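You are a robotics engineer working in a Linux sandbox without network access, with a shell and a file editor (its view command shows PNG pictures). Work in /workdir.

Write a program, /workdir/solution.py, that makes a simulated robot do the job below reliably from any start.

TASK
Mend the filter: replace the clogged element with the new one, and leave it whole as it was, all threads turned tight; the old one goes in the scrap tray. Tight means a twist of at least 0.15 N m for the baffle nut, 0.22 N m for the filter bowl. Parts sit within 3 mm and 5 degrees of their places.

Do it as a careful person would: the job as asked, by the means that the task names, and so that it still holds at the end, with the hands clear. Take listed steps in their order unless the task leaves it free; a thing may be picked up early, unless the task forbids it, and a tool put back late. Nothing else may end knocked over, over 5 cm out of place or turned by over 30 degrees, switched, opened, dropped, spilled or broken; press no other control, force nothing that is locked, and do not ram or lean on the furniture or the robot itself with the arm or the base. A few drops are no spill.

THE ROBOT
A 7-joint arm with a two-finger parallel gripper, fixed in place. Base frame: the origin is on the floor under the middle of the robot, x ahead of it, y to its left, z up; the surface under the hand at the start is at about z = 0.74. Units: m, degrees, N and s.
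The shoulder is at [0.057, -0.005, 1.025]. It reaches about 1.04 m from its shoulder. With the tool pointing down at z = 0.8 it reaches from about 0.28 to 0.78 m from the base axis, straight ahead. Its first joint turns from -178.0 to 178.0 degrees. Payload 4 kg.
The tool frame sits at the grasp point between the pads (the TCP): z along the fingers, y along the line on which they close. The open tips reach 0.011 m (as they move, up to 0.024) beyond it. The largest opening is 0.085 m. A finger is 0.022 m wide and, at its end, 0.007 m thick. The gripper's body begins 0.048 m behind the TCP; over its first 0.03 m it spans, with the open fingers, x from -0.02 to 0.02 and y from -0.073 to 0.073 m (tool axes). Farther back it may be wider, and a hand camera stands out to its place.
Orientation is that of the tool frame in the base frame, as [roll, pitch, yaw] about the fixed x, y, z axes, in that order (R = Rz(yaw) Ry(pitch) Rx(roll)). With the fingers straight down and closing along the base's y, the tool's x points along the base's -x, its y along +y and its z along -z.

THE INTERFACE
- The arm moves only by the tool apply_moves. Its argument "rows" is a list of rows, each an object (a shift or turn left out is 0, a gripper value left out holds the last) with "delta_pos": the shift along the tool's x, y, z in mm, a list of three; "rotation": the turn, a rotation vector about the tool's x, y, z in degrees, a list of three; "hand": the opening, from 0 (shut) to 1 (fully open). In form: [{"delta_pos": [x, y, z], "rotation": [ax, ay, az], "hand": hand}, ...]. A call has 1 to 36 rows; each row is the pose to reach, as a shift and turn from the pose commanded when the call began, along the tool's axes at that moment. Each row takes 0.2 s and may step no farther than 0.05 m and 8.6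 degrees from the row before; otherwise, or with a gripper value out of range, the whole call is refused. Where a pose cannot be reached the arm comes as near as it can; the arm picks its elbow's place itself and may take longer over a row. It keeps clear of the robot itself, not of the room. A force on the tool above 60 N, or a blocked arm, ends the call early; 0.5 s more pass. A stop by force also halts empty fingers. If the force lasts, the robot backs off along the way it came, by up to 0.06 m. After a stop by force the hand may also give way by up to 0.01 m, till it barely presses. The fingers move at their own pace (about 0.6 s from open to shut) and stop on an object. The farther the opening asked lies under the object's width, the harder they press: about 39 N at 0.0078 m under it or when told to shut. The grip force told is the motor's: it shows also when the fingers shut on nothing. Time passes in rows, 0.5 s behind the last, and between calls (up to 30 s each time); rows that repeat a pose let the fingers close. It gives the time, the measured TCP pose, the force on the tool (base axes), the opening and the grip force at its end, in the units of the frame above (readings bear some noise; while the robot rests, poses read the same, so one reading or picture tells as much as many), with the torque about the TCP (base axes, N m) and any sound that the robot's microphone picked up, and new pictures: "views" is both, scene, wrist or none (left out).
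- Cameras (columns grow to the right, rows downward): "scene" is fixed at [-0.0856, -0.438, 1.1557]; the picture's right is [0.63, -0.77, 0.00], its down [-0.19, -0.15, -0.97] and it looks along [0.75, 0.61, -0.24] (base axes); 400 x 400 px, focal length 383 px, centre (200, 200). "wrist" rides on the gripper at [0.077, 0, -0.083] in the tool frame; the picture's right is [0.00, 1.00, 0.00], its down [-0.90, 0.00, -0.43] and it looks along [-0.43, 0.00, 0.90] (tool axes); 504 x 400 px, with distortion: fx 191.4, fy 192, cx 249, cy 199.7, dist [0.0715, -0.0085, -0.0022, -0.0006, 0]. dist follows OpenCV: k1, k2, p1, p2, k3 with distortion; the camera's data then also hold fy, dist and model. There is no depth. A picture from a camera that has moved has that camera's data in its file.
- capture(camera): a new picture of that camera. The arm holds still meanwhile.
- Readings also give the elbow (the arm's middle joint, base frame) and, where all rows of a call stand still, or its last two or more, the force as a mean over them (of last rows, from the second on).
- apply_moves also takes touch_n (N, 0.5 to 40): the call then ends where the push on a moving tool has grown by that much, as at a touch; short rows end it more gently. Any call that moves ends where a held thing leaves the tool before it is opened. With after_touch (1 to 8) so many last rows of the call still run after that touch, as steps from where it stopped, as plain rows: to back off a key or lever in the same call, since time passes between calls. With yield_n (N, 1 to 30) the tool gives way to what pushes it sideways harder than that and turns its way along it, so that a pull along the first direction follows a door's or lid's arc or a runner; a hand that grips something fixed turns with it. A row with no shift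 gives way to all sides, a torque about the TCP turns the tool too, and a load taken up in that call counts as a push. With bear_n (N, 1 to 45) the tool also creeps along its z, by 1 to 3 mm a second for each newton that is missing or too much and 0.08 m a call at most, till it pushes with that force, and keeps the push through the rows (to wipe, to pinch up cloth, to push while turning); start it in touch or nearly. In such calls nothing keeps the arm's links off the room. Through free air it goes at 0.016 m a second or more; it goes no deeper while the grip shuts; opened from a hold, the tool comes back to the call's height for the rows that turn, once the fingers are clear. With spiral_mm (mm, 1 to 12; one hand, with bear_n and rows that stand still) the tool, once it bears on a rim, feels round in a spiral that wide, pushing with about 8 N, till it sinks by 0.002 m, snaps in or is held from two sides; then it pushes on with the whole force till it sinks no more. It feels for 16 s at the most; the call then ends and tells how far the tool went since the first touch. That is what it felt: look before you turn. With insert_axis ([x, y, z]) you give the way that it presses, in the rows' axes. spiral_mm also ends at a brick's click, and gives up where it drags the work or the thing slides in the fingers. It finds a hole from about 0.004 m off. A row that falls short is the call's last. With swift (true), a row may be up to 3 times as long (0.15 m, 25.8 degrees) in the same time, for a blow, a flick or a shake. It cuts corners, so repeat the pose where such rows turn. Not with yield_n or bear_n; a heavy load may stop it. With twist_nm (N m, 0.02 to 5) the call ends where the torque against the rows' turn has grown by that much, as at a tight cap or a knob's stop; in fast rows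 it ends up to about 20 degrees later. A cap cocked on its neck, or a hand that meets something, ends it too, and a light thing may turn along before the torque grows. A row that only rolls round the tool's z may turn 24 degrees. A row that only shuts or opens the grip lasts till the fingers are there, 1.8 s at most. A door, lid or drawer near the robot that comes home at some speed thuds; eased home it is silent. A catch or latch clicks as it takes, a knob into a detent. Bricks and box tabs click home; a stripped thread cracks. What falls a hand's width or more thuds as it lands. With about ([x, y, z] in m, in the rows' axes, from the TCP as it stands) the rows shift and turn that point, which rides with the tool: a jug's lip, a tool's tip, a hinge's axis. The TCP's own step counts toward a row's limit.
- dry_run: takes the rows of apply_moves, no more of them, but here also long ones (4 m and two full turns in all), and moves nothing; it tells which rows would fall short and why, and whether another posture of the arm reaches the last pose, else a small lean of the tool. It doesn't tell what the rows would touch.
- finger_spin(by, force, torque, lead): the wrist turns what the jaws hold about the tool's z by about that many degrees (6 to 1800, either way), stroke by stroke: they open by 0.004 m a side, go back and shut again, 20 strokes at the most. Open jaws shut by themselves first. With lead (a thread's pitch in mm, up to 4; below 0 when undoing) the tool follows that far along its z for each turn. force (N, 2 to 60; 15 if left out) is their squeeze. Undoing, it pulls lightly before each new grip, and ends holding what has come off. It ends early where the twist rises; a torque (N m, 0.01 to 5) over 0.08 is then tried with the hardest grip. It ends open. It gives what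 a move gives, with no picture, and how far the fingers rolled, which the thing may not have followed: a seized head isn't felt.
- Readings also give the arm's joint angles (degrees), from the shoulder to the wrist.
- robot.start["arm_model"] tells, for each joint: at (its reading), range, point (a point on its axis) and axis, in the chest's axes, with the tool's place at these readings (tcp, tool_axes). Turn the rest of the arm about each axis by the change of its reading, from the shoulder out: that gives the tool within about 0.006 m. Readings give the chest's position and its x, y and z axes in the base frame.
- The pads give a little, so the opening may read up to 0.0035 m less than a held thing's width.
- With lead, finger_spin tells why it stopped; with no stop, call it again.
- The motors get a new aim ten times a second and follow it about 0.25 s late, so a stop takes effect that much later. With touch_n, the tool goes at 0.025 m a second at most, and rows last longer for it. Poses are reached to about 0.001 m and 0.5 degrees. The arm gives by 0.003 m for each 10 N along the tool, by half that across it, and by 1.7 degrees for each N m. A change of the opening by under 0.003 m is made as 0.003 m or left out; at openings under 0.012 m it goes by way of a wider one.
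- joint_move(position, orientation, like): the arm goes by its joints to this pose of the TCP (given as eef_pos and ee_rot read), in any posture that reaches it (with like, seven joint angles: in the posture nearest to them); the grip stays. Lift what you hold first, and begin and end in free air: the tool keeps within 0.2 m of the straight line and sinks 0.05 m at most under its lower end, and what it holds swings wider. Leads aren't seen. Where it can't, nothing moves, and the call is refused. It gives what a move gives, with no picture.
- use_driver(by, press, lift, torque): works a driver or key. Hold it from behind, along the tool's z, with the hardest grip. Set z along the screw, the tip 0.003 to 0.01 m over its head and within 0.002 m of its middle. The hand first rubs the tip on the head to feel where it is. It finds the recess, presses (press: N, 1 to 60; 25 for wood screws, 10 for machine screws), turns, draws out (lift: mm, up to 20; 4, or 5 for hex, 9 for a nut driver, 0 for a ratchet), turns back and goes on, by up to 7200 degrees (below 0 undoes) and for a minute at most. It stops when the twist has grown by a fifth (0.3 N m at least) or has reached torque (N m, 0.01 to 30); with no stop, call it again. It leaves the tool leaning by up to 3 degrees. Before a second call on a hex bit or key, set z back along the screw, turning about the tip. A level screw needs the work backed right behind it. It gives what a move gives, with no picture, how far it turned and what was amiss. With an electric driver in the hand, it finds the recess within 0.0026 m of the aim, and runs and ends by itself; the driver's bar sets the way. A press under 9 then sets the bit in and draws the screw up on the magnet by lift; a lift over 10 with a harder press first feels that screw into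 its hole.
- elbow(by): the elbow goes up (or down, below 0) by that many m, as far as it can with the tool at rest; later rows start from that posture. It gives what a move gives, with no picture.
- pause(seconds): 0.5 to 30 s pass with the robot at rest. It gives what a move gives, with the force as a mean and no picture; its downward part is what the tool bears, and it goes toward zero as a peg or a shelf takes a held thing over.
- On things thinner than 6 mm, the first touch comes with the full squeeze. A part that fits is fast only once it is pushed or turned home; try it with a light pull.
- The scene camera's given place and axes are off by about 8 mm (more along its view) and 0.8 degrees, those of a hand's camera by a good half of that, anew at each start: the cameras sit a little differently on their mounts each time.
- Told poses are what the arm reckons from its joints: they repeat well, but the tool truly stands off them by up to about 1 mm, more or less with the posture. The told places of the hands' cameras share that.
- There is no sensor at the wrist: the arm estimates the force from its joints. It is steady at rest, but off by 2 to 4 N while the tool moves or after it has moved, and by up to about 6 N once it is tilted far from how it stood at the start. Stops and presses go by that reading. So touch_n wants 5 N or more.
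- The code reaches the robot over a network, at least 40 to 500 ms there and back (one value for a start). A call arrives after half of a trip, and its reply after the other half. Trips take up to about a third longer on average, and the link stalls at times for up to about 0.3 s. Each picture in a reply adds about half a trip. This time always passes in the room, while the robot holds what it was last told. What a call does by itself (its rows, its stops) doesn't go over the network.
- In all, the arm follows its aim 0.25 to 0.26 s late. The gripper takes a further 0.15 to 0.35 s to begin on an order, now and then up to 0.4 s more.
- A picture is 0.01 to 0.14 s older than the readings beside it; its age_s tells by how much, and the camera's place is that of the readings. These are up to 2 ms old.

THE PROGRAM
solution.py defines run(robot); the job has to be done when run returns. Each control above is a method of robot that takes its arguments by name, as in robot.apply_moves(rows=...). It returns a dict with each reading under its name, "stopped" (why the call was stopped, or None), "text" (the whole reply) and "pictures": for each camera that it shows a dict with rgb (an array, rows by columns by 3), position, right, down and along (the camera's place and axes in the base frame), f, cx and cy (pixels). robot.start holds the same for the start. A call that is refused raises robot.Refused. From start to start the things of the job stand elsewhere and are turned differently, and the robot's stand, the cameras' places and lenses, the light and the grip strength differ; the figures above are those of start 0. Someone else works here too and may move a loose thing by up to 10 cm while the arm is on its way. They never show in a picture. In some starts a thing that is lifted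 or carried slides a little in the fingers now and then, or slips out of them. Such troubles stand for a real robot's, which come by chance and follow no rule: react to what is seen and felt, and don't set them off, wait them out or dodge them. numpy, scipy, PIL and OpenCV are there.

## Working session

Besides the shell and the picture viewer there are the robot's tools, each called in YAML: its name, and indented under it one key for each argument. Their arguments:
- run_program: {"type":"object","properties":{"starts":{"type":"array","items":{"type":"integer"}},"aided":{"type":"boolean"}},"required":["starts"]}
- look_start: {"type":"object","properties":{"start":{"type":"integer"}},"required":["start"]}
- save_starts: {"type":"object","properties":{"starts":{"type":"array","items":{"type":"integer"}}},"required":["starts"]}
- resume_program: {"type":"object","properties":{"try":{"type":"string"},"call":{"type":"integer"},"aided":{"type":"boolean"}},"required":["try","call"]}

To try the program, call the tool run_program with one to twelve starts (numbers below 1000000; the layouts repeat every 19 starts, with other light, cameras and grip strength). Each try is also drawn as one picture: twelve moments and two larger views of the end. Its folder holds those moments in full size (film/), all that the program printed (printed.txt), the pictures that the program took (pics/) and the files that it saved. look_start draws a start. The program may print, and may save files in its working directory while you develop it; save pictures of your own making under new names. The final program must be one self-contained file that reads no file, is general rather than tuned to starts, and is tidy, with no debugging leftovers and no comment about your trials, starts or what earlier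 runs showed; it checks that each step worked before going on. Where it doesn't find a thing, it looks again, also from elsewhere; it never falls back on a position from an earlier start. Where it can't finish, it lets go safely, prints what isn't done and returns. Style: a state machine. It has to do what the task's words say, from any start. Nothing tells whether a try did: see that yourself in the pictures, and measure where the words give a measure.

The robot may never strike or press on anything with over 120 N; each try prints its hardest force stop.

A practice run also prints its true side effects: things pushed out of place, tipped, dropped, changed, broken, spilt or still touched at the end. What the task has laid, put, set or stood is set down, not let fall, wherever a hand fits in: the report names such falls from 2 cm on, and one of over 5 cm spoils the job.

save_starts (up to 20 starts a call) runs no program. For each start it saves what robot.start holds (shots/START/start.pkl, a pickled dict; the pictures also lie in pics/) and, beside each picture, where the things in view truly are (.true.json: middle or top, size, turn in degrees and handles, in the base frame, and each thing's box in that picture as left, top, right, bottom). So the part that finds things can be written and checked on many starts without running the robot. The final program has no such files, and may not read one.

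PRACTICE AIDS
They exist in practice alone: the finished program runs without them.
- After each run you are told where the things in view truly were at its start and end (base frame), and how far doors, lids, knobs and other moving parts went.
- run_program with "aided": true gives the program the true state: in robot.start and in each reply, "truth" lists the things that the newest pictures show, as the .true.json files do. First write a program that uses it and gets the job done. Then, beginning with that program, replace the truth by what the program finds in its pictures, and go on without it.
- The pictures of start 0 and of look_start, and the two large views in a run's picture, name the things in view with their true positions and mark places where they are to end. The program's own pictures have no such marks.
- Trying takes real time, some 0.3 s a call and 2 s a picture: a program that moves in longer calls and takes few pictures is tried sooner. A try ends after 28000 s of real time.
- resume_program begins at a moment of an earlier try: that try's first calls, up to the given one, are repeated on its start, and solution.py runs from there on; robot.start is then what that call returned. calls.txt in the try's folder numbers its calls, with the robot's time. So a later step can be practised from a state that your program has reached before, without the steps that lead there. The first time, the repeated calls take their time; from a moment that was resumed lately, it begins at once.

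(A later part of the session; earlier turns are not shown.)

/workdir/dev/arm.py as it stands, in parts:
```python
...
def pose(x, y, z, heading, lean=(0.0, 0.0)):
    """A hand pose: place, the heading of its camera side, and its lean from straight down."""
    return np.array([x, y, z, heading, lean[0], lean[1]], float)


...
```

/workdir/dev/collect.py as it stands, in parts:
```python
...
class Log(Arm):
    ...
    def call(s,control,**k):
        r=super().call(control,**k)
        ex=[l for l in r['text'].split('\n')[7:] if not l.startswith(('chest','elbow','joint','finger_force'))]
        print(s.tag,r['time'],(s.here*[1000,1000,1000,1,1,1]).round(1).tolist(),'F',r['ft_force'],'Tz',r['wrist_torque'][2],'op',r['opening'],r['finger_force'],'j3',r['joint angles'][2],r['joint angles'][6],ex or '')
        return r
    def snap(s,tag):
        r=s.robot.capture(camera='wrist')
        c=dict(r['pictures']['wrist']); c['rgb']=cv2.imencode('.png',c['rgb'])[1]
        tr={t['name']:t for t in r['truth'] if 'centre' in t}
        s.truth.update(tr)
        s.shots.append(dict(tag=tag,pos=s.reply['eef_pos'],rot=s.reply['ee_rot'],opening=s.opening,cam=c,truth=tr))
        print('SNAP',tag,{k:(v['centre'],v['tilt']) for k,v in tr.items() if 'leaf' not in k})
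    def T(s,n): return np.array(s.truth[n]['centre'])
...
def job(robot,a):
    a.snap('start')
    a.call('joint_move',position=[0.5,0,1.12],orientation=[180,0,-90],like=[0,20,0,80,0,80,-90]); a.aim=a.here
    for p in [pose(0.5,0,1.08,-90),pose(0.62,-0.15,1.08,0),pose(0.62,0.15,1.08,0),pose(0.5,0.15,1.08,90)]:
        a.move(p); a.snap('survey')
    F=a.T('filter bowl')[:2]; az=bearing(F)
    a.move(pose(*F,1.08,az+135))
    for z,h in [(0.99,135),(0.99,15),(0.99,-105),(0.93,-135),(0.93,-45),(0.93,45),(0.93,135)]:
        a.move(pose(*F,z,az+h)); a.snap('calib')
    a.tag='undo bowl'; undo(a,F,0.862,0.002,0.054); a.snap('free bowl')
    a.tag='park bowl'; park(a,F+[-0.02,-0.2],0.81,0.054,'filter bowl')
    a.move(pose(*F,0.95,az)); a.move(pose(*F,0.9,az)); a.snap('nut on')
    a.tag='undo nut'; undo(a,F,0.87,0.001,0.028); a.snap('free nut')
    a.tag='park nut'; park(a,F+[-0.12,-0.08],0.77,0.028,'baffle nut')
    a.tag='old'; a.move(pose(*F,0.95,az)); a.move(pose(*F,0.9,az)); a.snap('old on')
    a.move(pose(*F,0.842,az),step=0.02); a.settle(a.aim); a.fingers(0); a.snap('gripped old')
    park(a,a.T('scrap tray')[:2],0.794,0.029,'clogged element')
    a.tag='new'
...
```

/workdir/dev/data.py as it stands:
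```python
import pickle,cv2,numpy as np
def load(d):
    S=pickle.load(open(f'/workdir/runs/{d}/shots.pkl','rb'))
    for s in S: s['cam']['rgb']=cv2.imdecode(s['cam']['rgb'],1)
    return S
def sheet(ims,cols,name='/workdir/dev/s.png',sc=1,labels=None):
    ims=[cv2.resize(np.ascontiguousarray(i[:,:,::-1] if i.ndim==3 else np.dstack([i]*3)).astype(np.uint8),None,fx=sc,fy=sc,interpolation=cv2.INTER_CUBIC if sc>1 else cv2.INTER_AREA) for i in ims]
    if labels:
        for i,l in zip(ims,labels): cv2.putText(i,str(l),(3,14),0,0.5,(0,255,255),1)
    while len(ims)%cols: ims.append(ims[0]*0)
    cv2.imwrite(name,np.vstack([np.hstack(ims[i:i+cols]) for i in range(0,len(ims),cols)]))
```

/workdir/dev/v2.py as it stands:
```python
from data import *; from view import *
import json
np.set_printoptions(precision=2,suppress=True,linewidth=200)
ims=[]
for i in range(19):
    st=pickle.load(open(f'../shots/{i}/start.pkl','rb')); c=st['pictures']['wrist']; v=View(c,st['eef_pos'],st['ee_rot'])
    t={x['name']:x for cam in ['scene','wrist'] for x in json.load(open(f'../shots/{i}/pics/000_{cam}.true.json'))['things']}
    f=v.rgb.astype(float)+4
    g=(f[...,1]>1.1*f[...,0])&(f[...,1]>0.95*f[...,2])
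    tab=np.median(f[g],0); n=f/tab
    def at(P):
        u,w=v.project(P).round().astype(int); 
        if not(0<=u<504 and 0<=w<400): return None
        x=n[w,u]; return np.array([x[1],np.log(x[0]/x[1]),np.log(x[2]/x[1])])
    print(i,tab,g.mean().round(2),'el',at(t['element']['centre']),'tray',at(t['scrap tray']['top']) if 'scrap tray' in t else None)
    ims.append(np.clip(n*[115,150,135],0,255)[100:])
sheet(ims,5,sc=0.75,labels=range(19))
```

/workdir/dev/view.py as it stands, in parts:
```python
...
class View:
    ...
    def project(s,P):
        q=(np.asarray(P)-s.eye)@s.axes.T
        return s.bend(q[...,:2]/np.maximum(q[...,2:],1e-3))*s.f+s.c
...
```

View /workdir/dev/s.png

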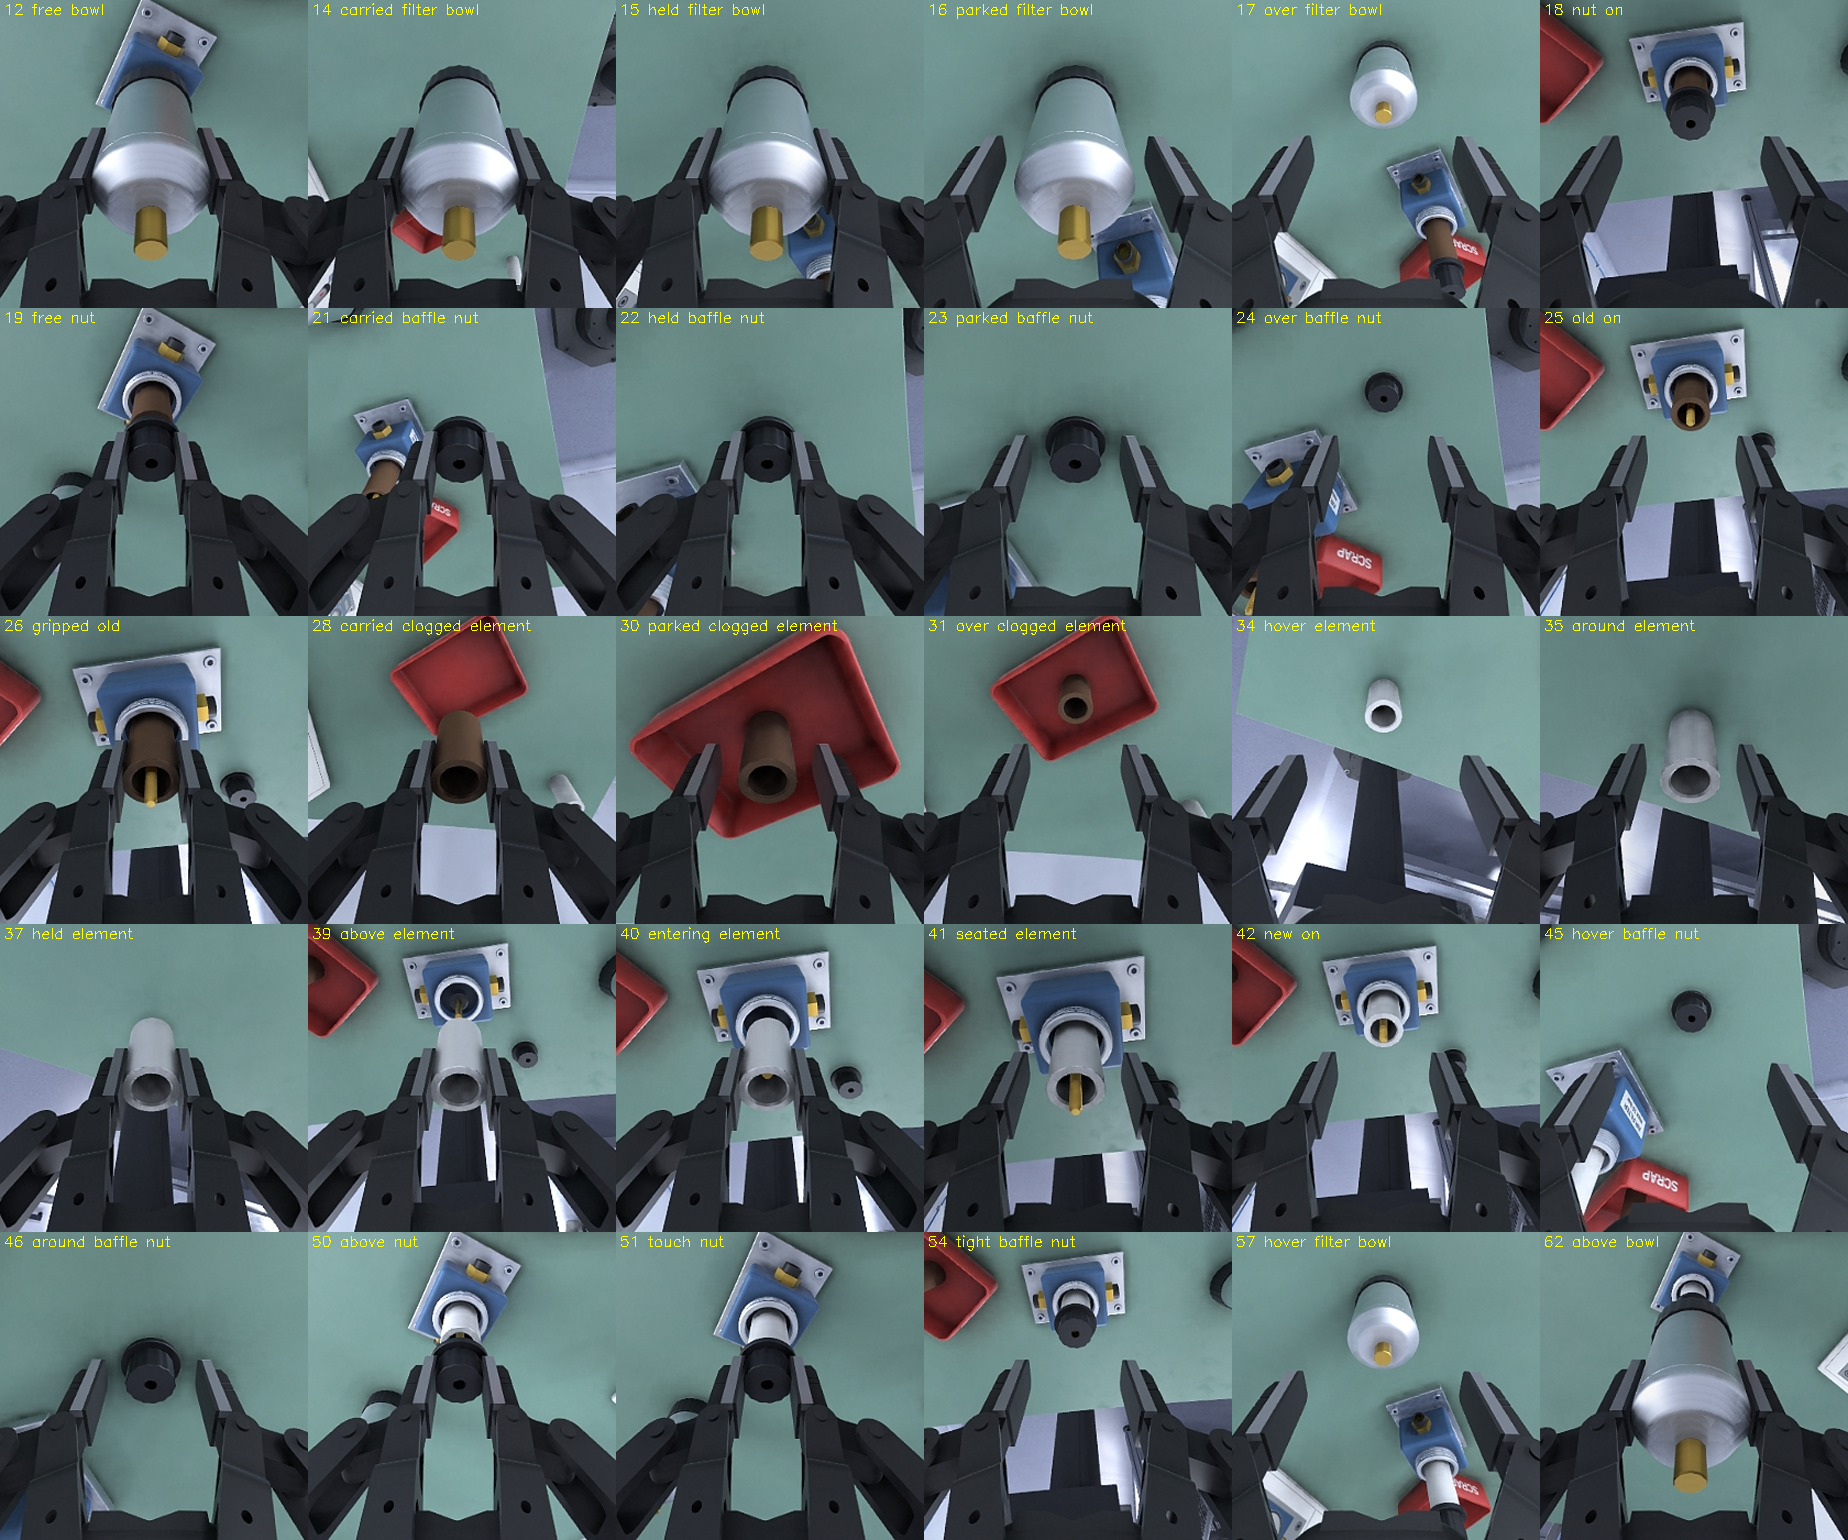

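```bash
cd /workdir/dev && sed -i "s/at(t\['scrap tray'\]\['top'\])/at(t['scrap tray'].get('top') or t['scrap tray']['centre'])/" v2.py && python v2.py; python - <<'E'
s=open('collect.py').read()
s=s[:s.index("    a.tag='undo bowl'")].replace("        print(s.tag,r['time']","        if r['stopped'] or 'reach' in r['text']: print(s.tag,r['time']").replace("        print('SNAP'","        if 0: print('SNAP'").replace("if 'centre' in t}","if 'name' in t}")
s=s.replace("pose(0.5,0,1.08,-90),pose(0.62,-0.15,1.08,0),pose(0.62,0.15,1.08,0),pose(0.5,0.15,1.08,90)","pose(0.55,-0.1,1.08,-100),pose(0.62,-0.15,1.08,-10),pose(0.62,0.15,1.08,10),pose(0.58,0.15,1.08,100)")
s=s.replace("[(0.99,135),(0.99,15),(0.99,-105),(0.93,-135),(0.93,-45),(0.93,45),(0.93,135)]","[(1.0,120),(1.0,0),(1.0,-120),(0.93,-120),(0.93,0),(0.93,120)]")
s+="    print(robot.start['arm_model'] if abs(F[1]+0.198)<1e-3 and F[0]>0.6 else '')\n"
open('../solution.py','w').write(open('arm.py').read()+'\n'+s)
E
```

```text
0 [ 85. 111. 110.] 0.23 el [1.44 0.22 0.09] tray [0.38 1.27 0.08]
1 [116. 146. 134.] 0.36 el [1.63 0.21 0.11] tray [0.38 1.24 0.03]
2 [ 83. 100.  89.] 0.32 el [0.44 0.21 0.07] tray [0.33 1.23 0.09]
3 [ 89. 116. 117.] 0.27 el [1.21 0.24 0.07] tray [0.36 1.29 0.06]
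4 [128. 166. 163.] 0.2 el [1.54 0.22 0.03] tray [0.39 1.24 0.05]
5 [122. 150. 141.] 0.2 el [0.94 0.24 0.1 ] tray [0.35 1.26 0.06]
6 [105. 135. 131.] 0.29 el [1.53 0.25 0.07] tray [0.33 1.32 0.07]
7 [ 99. 119. 116.] 0.19 el [1.14 0.23 0.08] tray [0.37 1.22 0.03]
8 [114. 143. 135.] 0.2 el [0.34 0.27 0.1 ] tray [0.37 1.21 0.02]
9 [111. 149. 146.] 0.23 el [0.81 0.23 0.17] tray [0.39 1.2  0.05]
10 [158. 198. 192.] 0.18 el [0.46 0.19 0.13] tray [0.37 1.22 0.07]
11 [106. 137. 136.] 0.22 el [1.61 0.24 0.06] tray [0.28 1.41 0.1 ]
12 [127. 154. 141.] 0.21 el [1.07 0.21 0.09] tray [0.4  1.19 0.05]
13 [125. 160. 153.] 0.2 el [1.47 0.21 0.09] tray None
14 [112. 147. 148.] 0.19 el [1.4  0.23 0.07] tray [0.37 1.24 0.05]
15 [110. 141. 135.] 0.4 el [1.41 0.23 0.08] tray [0.37 1.27 0.02]
16 [110. 150. 154.] 0.19 el [1.57 0.24 0.05] tray [0.34 1.33 0.08]
17 [ 97. 125. 121.] 0.23 el [0.34 0.15 0.1 ] tray [0.36 1.31 0.08]
18 [126. 153. 144.] 0.15 el [1.46 0.21 0.08] tray None
```

run_program:
  starts: [105,106,107,108,109,110,111,112,113,114,115,116]
  aided: true

```text
start 105: the program ran to its end; ended at 38 s after 23 calls; force stops 0; side effects: none; picture: runs/017_start105/film.png
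truly, at the start (base frame, m): element middle [0.713, 0.122, 0.765], turned 21.0 degrees; filter bowl middle [0.668, 0.002, 0.846], turned -90.0 degrees; scrap tray top [0.632, 0.259, 0.744], turned -51.0 degrees
truly, at the end (base frame, m): element middle [0.713, 0.122, 0.765], turned 21.0 degrees; filter bowl middle [0.668, 0.002, 0.846], turned -90.0 degrees; scrap tray top [0.632, 0.259, 0.744], turned -51.0 degrees; scrap tray middle [0.632, 0.259, 0.757], turned -51.0 degrees; air filter leaflet middle [0.944, 0.177, 0.873], turned -98.0 degrees

start 106: the program ran to its end; ended at 34 s after 23 calls; force stops 0; side effects: none; picture: runs/017_start106/film.png
truly, at the start (base frame, m): element middle [0.746, 0.077, 0.765], turned 40.0 degrees; filter bowl middle [0.718, -0.048, 0.846], turned -90.0 degrees; scrap tray top [0.68, 0.236, 0.744], turned 124.0 degrees
truly, at the end (base frame, m): element middle [0.746, 0.077, 0.765], turned 40.0 degrees; filter bowl middle [0.718, -0.048, 0.846], turned -90.0 degrees; air filter leaflet middle [0.998, 0.044, 0.873], turned -84.0 degrees; scrap tray middle [0.68, 0.236, 0.757], turned 124.0 degrees
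 18.3 [700.9, -24.9, 1078.3, 127.1, 0.4, -0.5] F [-1.0, 0.1, 1.2] Tz 0.05 op 0.0853 0.0 j3 -31.9 128.1 ['out of reach, approached as far as the arm can: row 7 (row 7: joint 4, 6 at its end (1 is at the shoulder); short by 0.029 m and 4.0 degrees)']

start 107: the program ran to its end; ended at 41 s after 23 calls; force stops 0; side effects: none; picture: runs/017_start107/film.png
truly, at the start (base frame, m): element middle [0.595, 0.14, 0.765], turned 150.0 degrees; filter bowl middle [0.568, -0.198, 0.846], turned -90.0 degrees; scrap tray top [0.549, -0.025, 0.744], turned 37.0 degrees; scrap tray middle [0.549, -0.025, 0.757], turned 37.0 degrees; air filter leaflet middle [0.789, 0.0, 0.873], turned -94.0 degrees
truly, at the end (base frame, m): element middle [0.595, 0.14, 0.765], turned 150.0 degrees; filter bowl middle [0.568, -0.198, 0.846], turned -90.0 degrees; scrap tray middle [0.549, -0.025, 0.757], turned 37.0 degrees; air filter leaflet middle [0.789, 0.0, 0.873], turned -94.0 degrees

start 108: the program ran to its end; ended at 44 s after 23 calls; force stops 0; side effects: none; picture: runs/017_start108/film.png
truly, at the start (base frame, m): element middle [0.851, 0.001, 0.765], turned 14.0 degrees; filter bowl middle [0.668, -0.148, 0.846], turned -90.0 degrees; scrap tray top [0.656, 0.054, 0.744], turned -129.0 degrees
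truly, at the end (base frame, m): element middle [0.851, 0.001, 0.765], turned 14.0 degrees; filter bowl middle [0.668, -0.148, 0.846], turned -90.0 degrees; scrap tray top [0.656, 0.054, 0.744], turned -129.0 degrees; scrap tray middle [0.656, 0.054, 0.757], turned -129.0 degrees; air filter leaflet middle [0.995, 0.077, 0.873], turned -92.0 degrees

start 109: the program ran to its end; ended at 31 s after 23 calls; force stops 0; side effects: none; picture: runs/017_start109/film.png
truly, at the start (base frame, m): element middle [0.653, 0.239, 0.765], turned -173.0 degrees; filter bowl middle [0.568, -0.048, 0.846], turned -90.0 degrees; scrap tray top [0.643, 0.118, 0.744], turned -102.0 degrees
truly, at the end (base frame, m): element middle [0.653, 0.239, 0.765], turned -173.0 degrees; filter bowl middle [0.568, -0.048, 0.846], turned -90.0 degrees; scrap tray top [0.643, 0.118, 0.744], turned -102.0 degrees; scrap tray middle [0.643, 0.118, 0.757], turned -102.0 degrees; air filter leaflet middle [0.85, 0.012, 0.873], turned -95.0 degrees

start 110: the program ran to its end; ended at 31 s after 23 calls; force stops 0; side effects: none; picture: runs/017_start110/film.png
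truly, at the start (base frame, m): element middle [0.675, 0.18, 0.765], turned -54.0 degrees; filter bowl middle [0.618, -0.098, 0.846], turned -90.0 degrees; scrap tray top [0.579, 0.054, 0.744], turned -120.0 degrees; scrap tray middle [0.579, 0.054, 0.757], turned -120.0 degrees
truly, at the end (base frame, m): element middle [0.675, 0.18, 0.765], turned -54.0 degrees; filter bowl middle [0.618, -0.098, 0.846], turned -90.0 degrees; scrap tray top [0.579, 0.054, 0.744], turned -120.0 degrees; scrap tray middle [0.579, 0.054, 0.757], turned -120.0 degrees; air filter leaflet middle [0.922, -0.002, 0.873], turned -102.0 degrees

start 111: the program ran to its end; ended at 36 s after 23 calls; force stops 0; side effects: none; picture: runs/017_start111/film.png
truly, at the start (base frame, m): element middle [0.701, 0.108, 0.765], turned 0.0 degrees; filter bowl middle [0.668, -0.198, 0.846], turned -90.0 degrees; scrap tray top [0.751, -0.076, 0.744], turned -168.0 degrees
truly, at the end (base frame, m): element middle [0.701, 0.108, 0.765], turned 0.0 degrees; filter bowl middle [0.668, -0.198, 0.846], turned -90.0 degrees; scrap tray top [0.751, -0.076, 0.744], turned -168.0 degrees; scrap tray middle [0.751, -0.076, 0.757], turned -168.0 degrees; air filter leaflet middle [0.977, -0.028, 0.873], turned -84.0 degrees
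{'at': [-2.56, 12.87, 29.58, 80.17, -6.27, 88.57, -148.29], 'range': [[-175.0, 175.0], [-126.0, 126.0], [-175.0, 175.0], [2.0, 145.0], [-175.0, 175.0], [-117.0, 117.0], [-175.0, 175.0]], 'point': [[0.06, 0.0, -0.1284], [0.0598, -0.0054, 0.0], [0.1063, -0.0138, 0.2051], [0.1564, -0.0105, 0.4095], [0.3371, -0.1145, 0.4037], [0.4273, -0.17, 0.4011], [0.4274, -0.17, 0.2336]], 'axis': [[0.0, 0.0, 1.0], [0.0446, 0.999, 0.0], [-0.2226, 0.0099, -0.9749], [0.5196, 0.8473, -0.11], [-0.8508, 0.5249, 0.0245], [0.525, 0.8511, -0.0009], [0.0001, 0.001, 1.0]], 'slides': [False, False, False, False, False, False, False], 'tcp': [0.4274, -0.1701, 0.0916], 'tool_axes': [[-1.0, -0.0007, 0.0001], [-0.0007, 1.0, -0.001], [-0.0001, -0.001, -1.0]]}

start 112: the program ran to its end; ended at 51 s after 23 calls; force stops 0; side effects: none; picture: runs/017_start112/film.png
truly, at the start (base frame, m): element middle [0.748, 0.246, 0.765], turned 82.0 degrees; filter bowl middle [0.668, -0.098, 0.846], turned -90.0 degrees
truly, at the end (base frame, m): element middle [0.748, 0.246, 0.765], turned 82.0 degrees; filter bowl middle [0.668, -0.098, 0.846], turned -90.0 degrees; scrap tray top [0.771, 0.04, 0.744], turned -130.0 degrees; scrap tray middle [0.771, 0.04, 0.757], turned -130.0 degrees; air filter leaflet middle [1.019, 0.011, 0.873], turned -86.0 degrees

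start 113: the program ran to its end; ended at 38 s after 23 calls; force stops 0; side effects: none; picture: runs/017_start113/film.png
truly, at the start (base frame, m): element middle [0.759, 0.17, 0.765], turned 142.0 degrees; filter bowl middle [0.718, -0.098, 0.846], turned -90.0 degrees; scrap tray top [0.806, 0.024, 0.744], turned -142.0 degrees
truly, at the end (base frame, m): element middle [0.759, 0.17, 0.765], turned 142.0 degrees; filter bowl middle [0.718, -0.098, 0.846], turned -90.0 degrees; scrap tray top [0.806, 0.024, 0.744], turned -142.0 degrees; scrap tray middle [0.806, 0.024, 0.757], turned -142.0 degrees; air filter leaflet middle [1.04, 0.039, 0.873], turned -87.0 degrees
 19.6 [698.7, -64.4, 1077.0, 122.6, 0.3, -0.5] F [-0.7, 2.0, -0.1] Tz -0.22 op 0.0851 0.1 j3 -32.7 127.1 ['out of reach, approached as far as the arm can: row 8 (row 8: joint 4, 6 at its end (1 is at the shoulder); short by 0.008 m and 1.0 degrees)']

start 114: the program ran to its end; ended at 36 s after 23 calls; force stops 0; side effects: none; picture: runs/017_start114/film.png
truly, at the start (base frame, m): element middle [0.545, 0.258, 0.765], turned 107.0 degrees; filter bowl middle [0.618, -0.148, 0.846], turned -90.0 degrees; scrap tray top [0.583, 0.096, 0.744], turned -171.0 degrees
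truly, at the end (base frame, m): element middle [0.545, 0.258, 0.765], turned 107.0 degrees; filter bowl middle [0.618, -0.148, 0.846], turned -90.0 degrees; air filter leaflet middle [0.805, -0.097, 0.873], turned -100.0 degrees; scrap tray middle [0.583, 0.096, 0.757], turned -171.0 degrees

start 115: the program ran to its end; ended at 31 s after 23 calls; force stops 0; side effects: none; picture: runs/017_start115/film.png
truly, at the start (base frame, m): element middle [0.7, -0.088, 0.765], turned 177.0 degrees; filter bowl middle [0.618, -0.098, 0.846], turned -90.0 degrees; scrap tray top [0.619, 0.077, 0.744], turned 120.0 degrees
truly, at the end (base frame, m): element middle [0.7, -0.088, 0.765], turned 177.0 degrees; filter bowl middle [0.618, -0.098, 0.846], turned -90.0 degrees; scrap tray top [0.619, 0.077, 0.744], turned 120.0 degrees; scrap tray middle [0.619, 0.077, 0.757], turned 120.0 degrees; air filter leaflet middle [0.935, 0.103, 0.873], turned -101.0 degrees

start 116: the program ran to its end; ended at 38 s after 23 calls; force stops 0; side effects: none; picture: runs/017_start116/film.png
truly, at the start (base frame, m): element middle [0.544, 0.245, 0.765], turned -107.0 degrees; filter bowl middle [0.518, -0.048, 0.846], turned -90.0 degrees; scrap tray top [0.624, 0.152, 0.744], turned 98.0 degrees
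truly, at the end (base frame, m): element middle [0.544, 0.245, 0.765], turned -107.0 degrees; filter bowl middle [0.518, -0.048, 0.846], turned -90.0 degrees; scrap tray top [0.624, 0.152, 0.744], turned 98.0 degrees; scrap tray middle [0.624, 0.152, 0.757], turned 98.0 degrees; air filter leaflet middle [0.82, 0.021, 0.873], turned -93.0 degrees
```

```bash
ls -ld --time-style=full-iso /workdir/runs/017* | cut -c30-
```

```text
 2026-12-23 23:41:07.038410856 +0000 /workdir/runs/017_start105
 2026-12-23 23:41:00.362411156 +0000 /workdir/runs/017_start106
 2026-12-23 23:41:06.554410878 +0000 /workdir/runs/017_start107
 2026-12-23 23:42:14.670407819 +0000 /workdir/runs/017_start108
 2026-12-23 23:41:31.054409778 +0000 /workdir/runs/017_start109
 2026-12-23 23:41:27.686409929 +0000 /workdir/runs/017_start110
 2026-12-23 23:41:32.554409711 +0000 /workdir/runs/017_start111
 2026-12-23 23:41:43.254409230 +0000 /workdir/runs/017_start112
 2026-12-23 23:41:06.798410867 +0000 /workdir/runs/017_start113
 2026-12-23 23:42:02.734408355 +0000 /workdir/runs/017_start114
 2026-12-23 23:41:55.842408665 +0000 /workdir/runs/017_start115
 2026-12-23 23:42:05.462408233 +0000 /workdir/runs/017_start116
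```

```bash
cd /workdir/dev && cat > v3.py <<'E'
from data import *
ims=[];L=[]
for n in [105,107,108,111,113,115]:
    S=load(f'017_start{n}')
    for i in [1,2,3,4,5]: ims.append(S[i]['cam']['rgb']); L.append(f'{n} {i}')
sheet(ims,5,sc=0.7,labels=L)
E
python v3.py
```

```text
(no output)
```

View /workdir/dev/s.png

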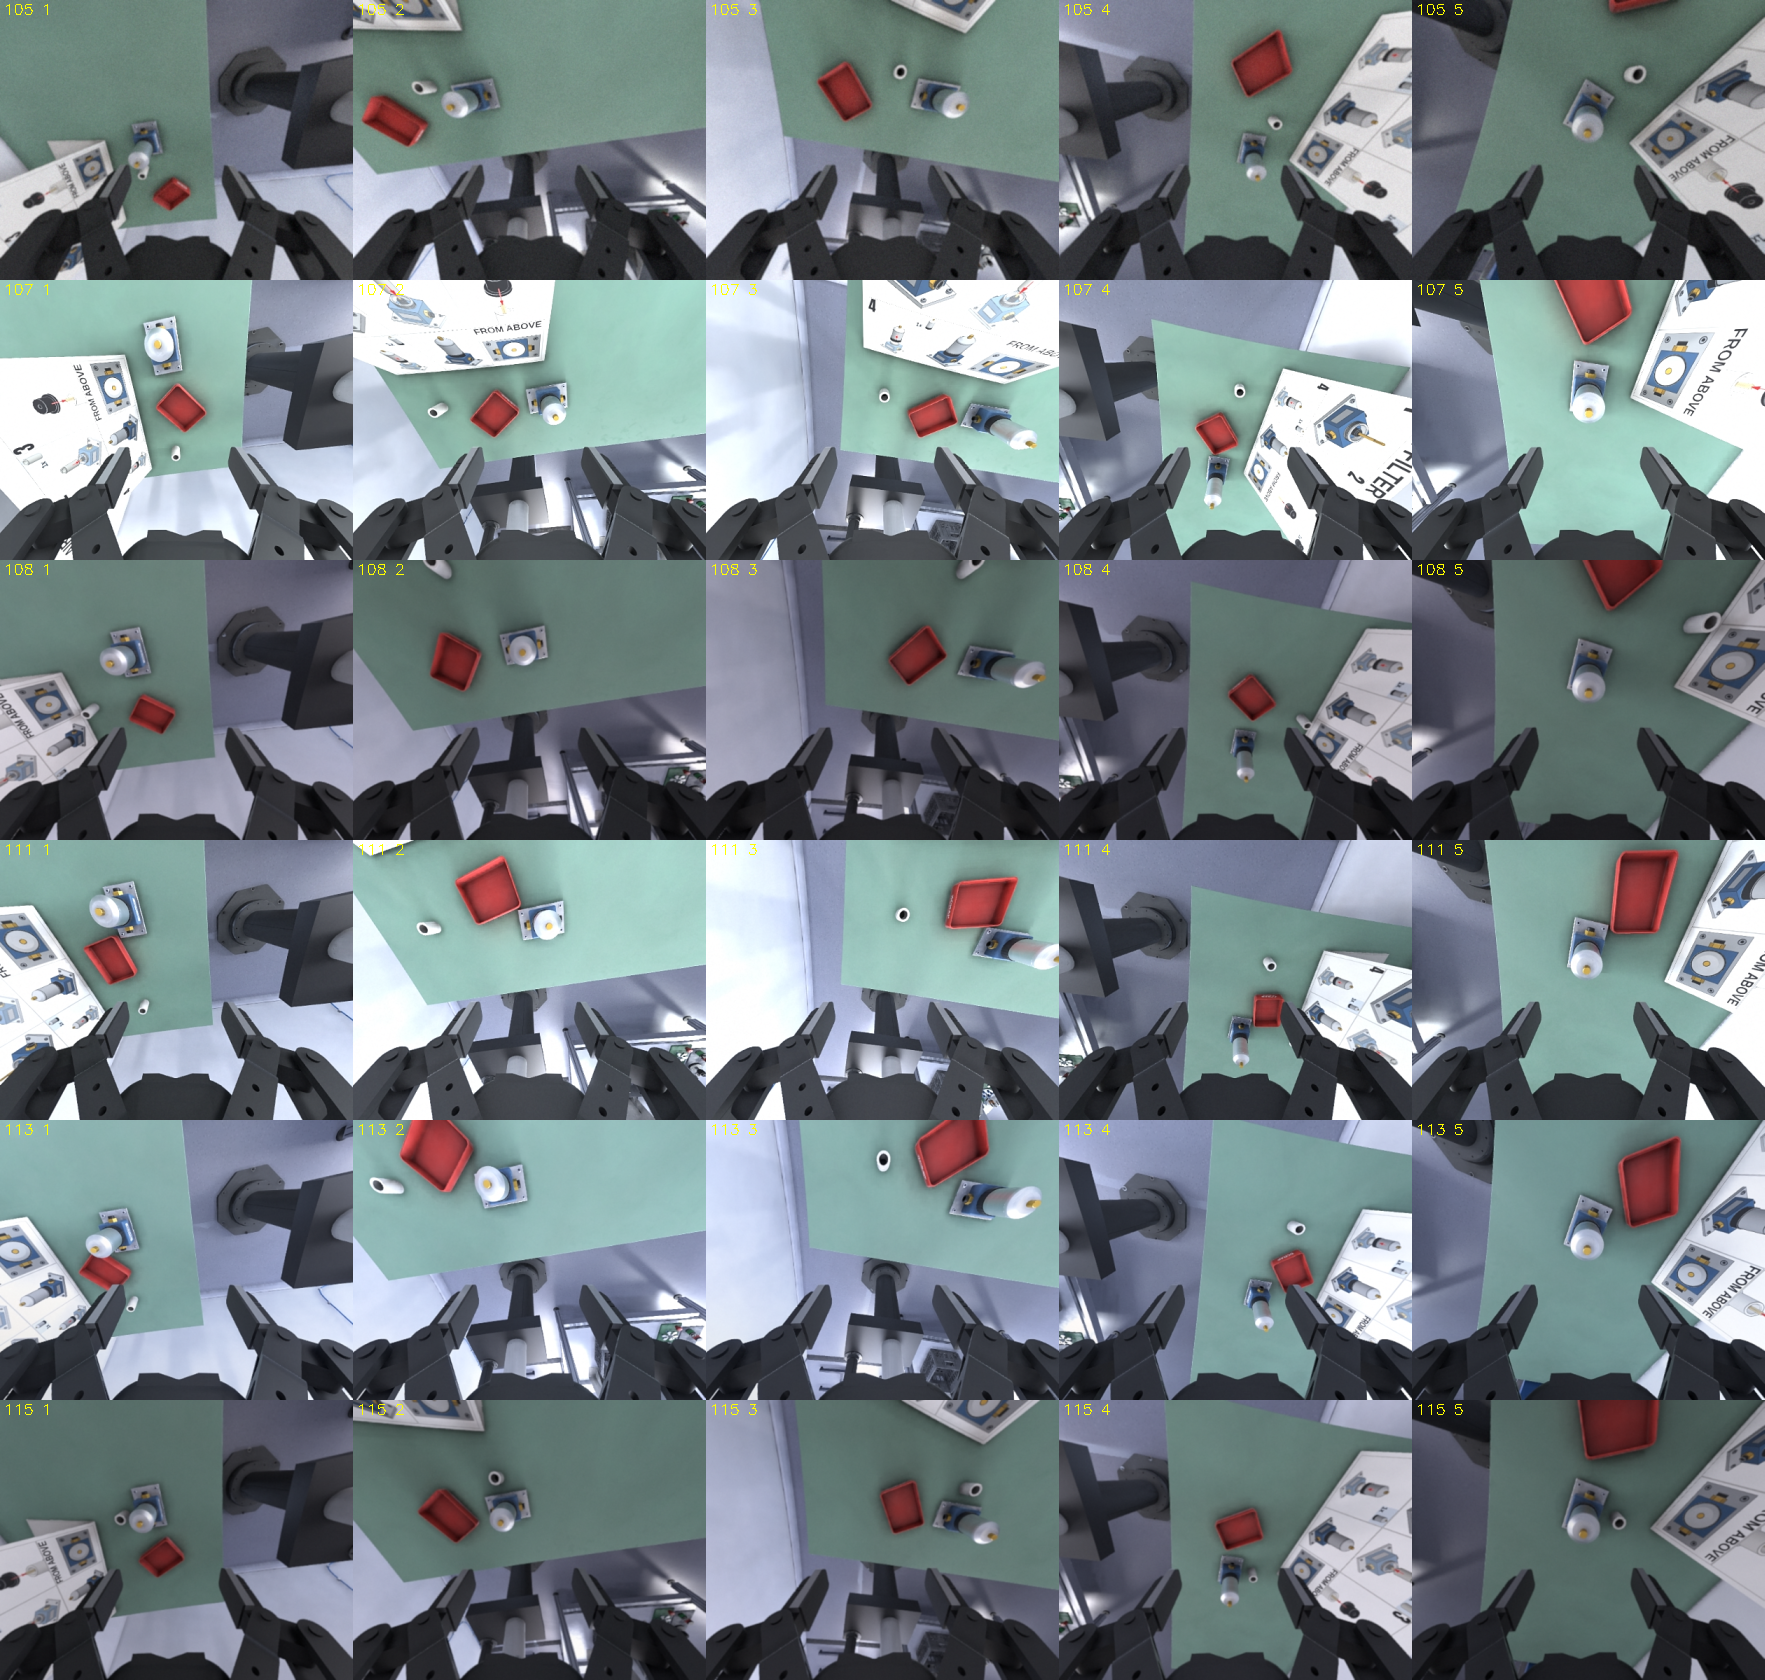

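```bash
cd /workdir/dev && cat > v4.py <<'E'
from data import *; from view import *
np.set_printoptions(precision=2,suppress=True,linewidth=200)
def feat(rgb):
    f=cv2.GaussianBlur(rgb.astype(np.float32),(0,0),0.7)+4
    g=(f[...,1]>1.1*f[...,0])&(f[...,1]>0.9*f[...,2])&(f[...,1]>50)
    n=f/np.median(f[g],0); return np.dstack([n[...,1],np.log(n[...,0]/n[...,1]),np.log(n[...,2]/n[...,1])]),np.median(f[g],0)
for run in ['016_start4','016_start8']:
    S=load(run)
    for i,s in enumerate(S):
        if s['tag'] in ('old on','over clogged element','carried clogged element','hover baffle nut','hover element','around element','nut on','over filter bowl'):
            v=View(s['cam'],s['pos'],s['rot'],np.r_[np.array([-1.34,4.26,-2.47] if '8' in run[-1] else [4.33,0.58,5.44])/1000,np.radians([0.02,0.03,-0.29] if '8' in run[-1] else [-0.28,0.09,-0.4])]); F,t=feat(v.rgb)
            name={'old on':'clogged element','nut on':'baffle nut'}.get(s['tag'],s['tag'].split(' ',1)[1])
            if name not in s['truth']: continue
            c=np.array(s['truth'][name]['centre']); 
            if 'bowl' in name: c[2]+=0.047
            u=v.project(c); r=np.linalg.norm(v.project(c+v.axes[0]*(0.004 if 'bowl' in name else 0.012))-u)
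            m=np.zeros((400,504),np.uint8); cv2.circle(m,tuple(u.round().astype(int).tolist()),int(r),1,-1)
            print(run[-1],i,s['tag'],t,*np.percentile(F[m>0],[5,50,95],axis=0).T)
for n in range(105,117):
    S=load(f'017_start{n}'); s=S[9]; F,t=feat(s['cam']['rgb']); w=F[190:290,220:280].reshape(-1,3); m=w[:,2]<0.5*w[:,2].min()
    tb=F[:200].reshape(-1,3); tb=tb[(abs(tb[:,1])<0.12)&(abs(tb[:,2])<0.12)]
    print(n,t,'brass',*np.percentile(w[m],[5,50,95],axis=0).T,'finger',np.median(F[330:360,100:130].reshape(-1,3),0),'table',tb.std(0))
S=load('016_start8'); I=[70,72,74,76,78,81]
sheet([S[i]['cam']['rgb'] for i in I],3,labels=[f"{i} {S[i]['tag']}" for i in I])
E
python v4.py
```

```text
4 17 over filter bowl [123.54 160.59 157.57] [0.69 1.02 1.2 ] [0.39 0.42 0.43] [-0.64 -0.61 -0.49]
4 18 nut on [106.34 137.56 134.91] [0.13 0.42 0.46] [0.14 0.21 0.23] [0.11 0.14 0.16]
4 25 old on [115.2  148.82 145.8 ] [0.04 0.41 0.68] [0.42 0.47 0.76] [-0.74 -0.16 -0.09]
4 28 carried clogged element [105.45 136.18 132.5 ] [0.05 0.45 0.58] [0.43 0.48 0.49] [-0.18 -0.16 -0.07]
4 31 over clogged element [108.26 139.99 135.84] [0.04 0.36 0.56] [0.45 0.5  0.6 ] [-0.15 -0.12  0.  ]
4 33 hover element [109.04 141.51 138.52] [0.18 1.06 1.4 ] [0.19 0.21 0.23] [0.08 0.09 0.14]
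4 34 hover element [127.43 164.97 161.54] [0.15 1.06 1.4 ] [0.19 0.21 0.23] [0.07 0.09 0.14]
4 35 around element [104.12 135.66 132.63] [0.21 1.08 1.18] [0.19 0.2  0.23] [0.08 0.09 0.13]
4 44 hover baffle nut [110.95 144.05 141.02] [0.12 0.36 0.38] [0.14 0.19 0.21] [0.15 0.17 0.2 ]
4 45 hover baffle nut [121.62 157.67 154.34] [0.13 0.37 0.41] [0.14 0.19 0.21] [0.14 0.17 0.19]
8 17 over filter bowl [126.99 158.75 150.25] [0.87 0.97 1.03] [0.39 0.41 0.43] [-0.64 -0.6  -0.43]
8 18 nut on [ 99.86 124.38 117.15] [0.16 0.41 0.45] [0.16 0.21 0.28] [0.11 0.15 0.18]
8 25 old on [103.56 128.78 121.28] [0.04 0.42 0.58] [0.43 0.48 0.81] [-0.76 -0.16 -0.05]
8 28 carried clogged element [109.29 134.96 126.57] [0.04 0.42 0.49] [0.41 0.48 0.51] [-0.19 -0.16  0.03]
8 31 over clogged element [108.25 133.35 125.37] [0.03 0.34 0.55] [0.37 0.49 0.64] [-0.2  -0.12  0.08]
8 33 hover element [107.18 132.71 124.48] [0.15 1.12 1.45] [0.19 0.22 0.25] [0.07 0.09 0.13]
8 34 hover element [104.16 128.99 120.94] [0.14 1.12 1.44] [0.19 0.22 0.25] [0.07 0.09 0.14]
8 35 around element [105.77 131.07 123.02] [0.19 1.12 1.28] [0.18 0.21 0.23] [0.07 0.09 0.11]
8 44 hover baffle nut [108.96 135.95 128.26] [0.17 0.36 0.38] [0.15 0.19 0.23] [0.14 0.17 0.2 ]
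8 45 hover baffle nut [111.76 139.42 131.58] [0.18 0.36 0.38] [0.16 0.2  0.23] [0.14 0.17 0.2 ]
8 52 hover baffle nut [102.79 128.49 121.4 ] [0.15 0.34 0.37] [0.14 0.19 0.23] [0.13 0.18 0.21]
8 53 hover baffle nut [106.74 133.35 126.01] [0.16 0.35 0.38] [0.14 0.19 0.22] [0.14 0.17 0.21]
105 [113.3  139.14 128.56] brass [0.66 1.02 1.09] [0.37 0.41 0.42] [-0.64 -0.57 -0.35] finger [0.35 0.19 0.12] table [0.13 0.02 0.02]
106 [128.36 165.19 159.39] brass [0.67 1.06 1.11] [0.36 0.39 0.4 ] [-0.62 -0.55 -0.34] finger [0.35 0.17 0.12] table [0.1  0.01 0.01]
107 [212.55 258.39 251.06] brass [0.66 0.91 0.95] [0.23 0.28 0.35] [-0.64 -0.56 -0.36] finger [0.37 0.15 0.07] table [0.13 0.04 0.03]
108 [102.19 124.16 118.42] brass [0.63 1.   1.06] [0.39 0.42 0.44] [-0.64 -0.58 -0.37] finger [0.31 0.19 0.12] table [0.1  0.01 0.01]
109 [ 87.97 113.02 109.88] brass [0.62 1.18 1.26] [0.4  0.43 0.45] [-0.64 -0.58 -0.39] finger [0.29 0.22 0.15] table [0.13 0.02 0.01]
110 [ 98.4 126.7 123. ] brass [0.65 1.1  1.16] [0.39 0.42 0.43] [-0.63 -0.57 -0.36] finger [0.3  0.17 0.15] table [0.11 0.01 0.01]
111 [171.52 213.94 205.56] brass [0.66 0.97 1.02] [0.35 0.38 0.39] [-0.6  -0.53 -0.35] finger [0.36 0.19 0.11] table [0.13 0.02 0.01]
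112 [ 84.7  108.25 104.28] brass [0.59 1.11 1.17] [0.39 0.42 0.44] [-0.66 -0.58 -0.38] finger [0.28 0.22 0.14] table [0.13 0.02 0.01]
113 [149.05 187.43 186.18] brass [0.64 1.04 1.09] [0.36 0.39 0.4 ] [-0.59 -0.52 -0.34] finger [0.31 0.19 0.12] table [0.12 0.02 0.01]
114 [108.51 136.34 130.14] brass [0.63 1.11 1.16] [0.39 0.42 0.43] [-0.63 -0.56 -0.36] finger [0.3  0.21 0.13] table [0.14 0.02 0.01]
115 [106.32 131.34 126.03] brass [0.64 1.06 1.11] [0.38 0.42 0.43] [-0.64 -0.57 -0.35] finger [0.32 0.19 0.13] table [0.11 0.01 0.01]
116 [118.28 145.28 134.8 ] brass [0.64 1.03 1.12] [0.38 0.41 0.42] [-0.64 -0.57 -0.36] finger [0.37 0.21 0.12] table [0.13 0.02 0.02]
```

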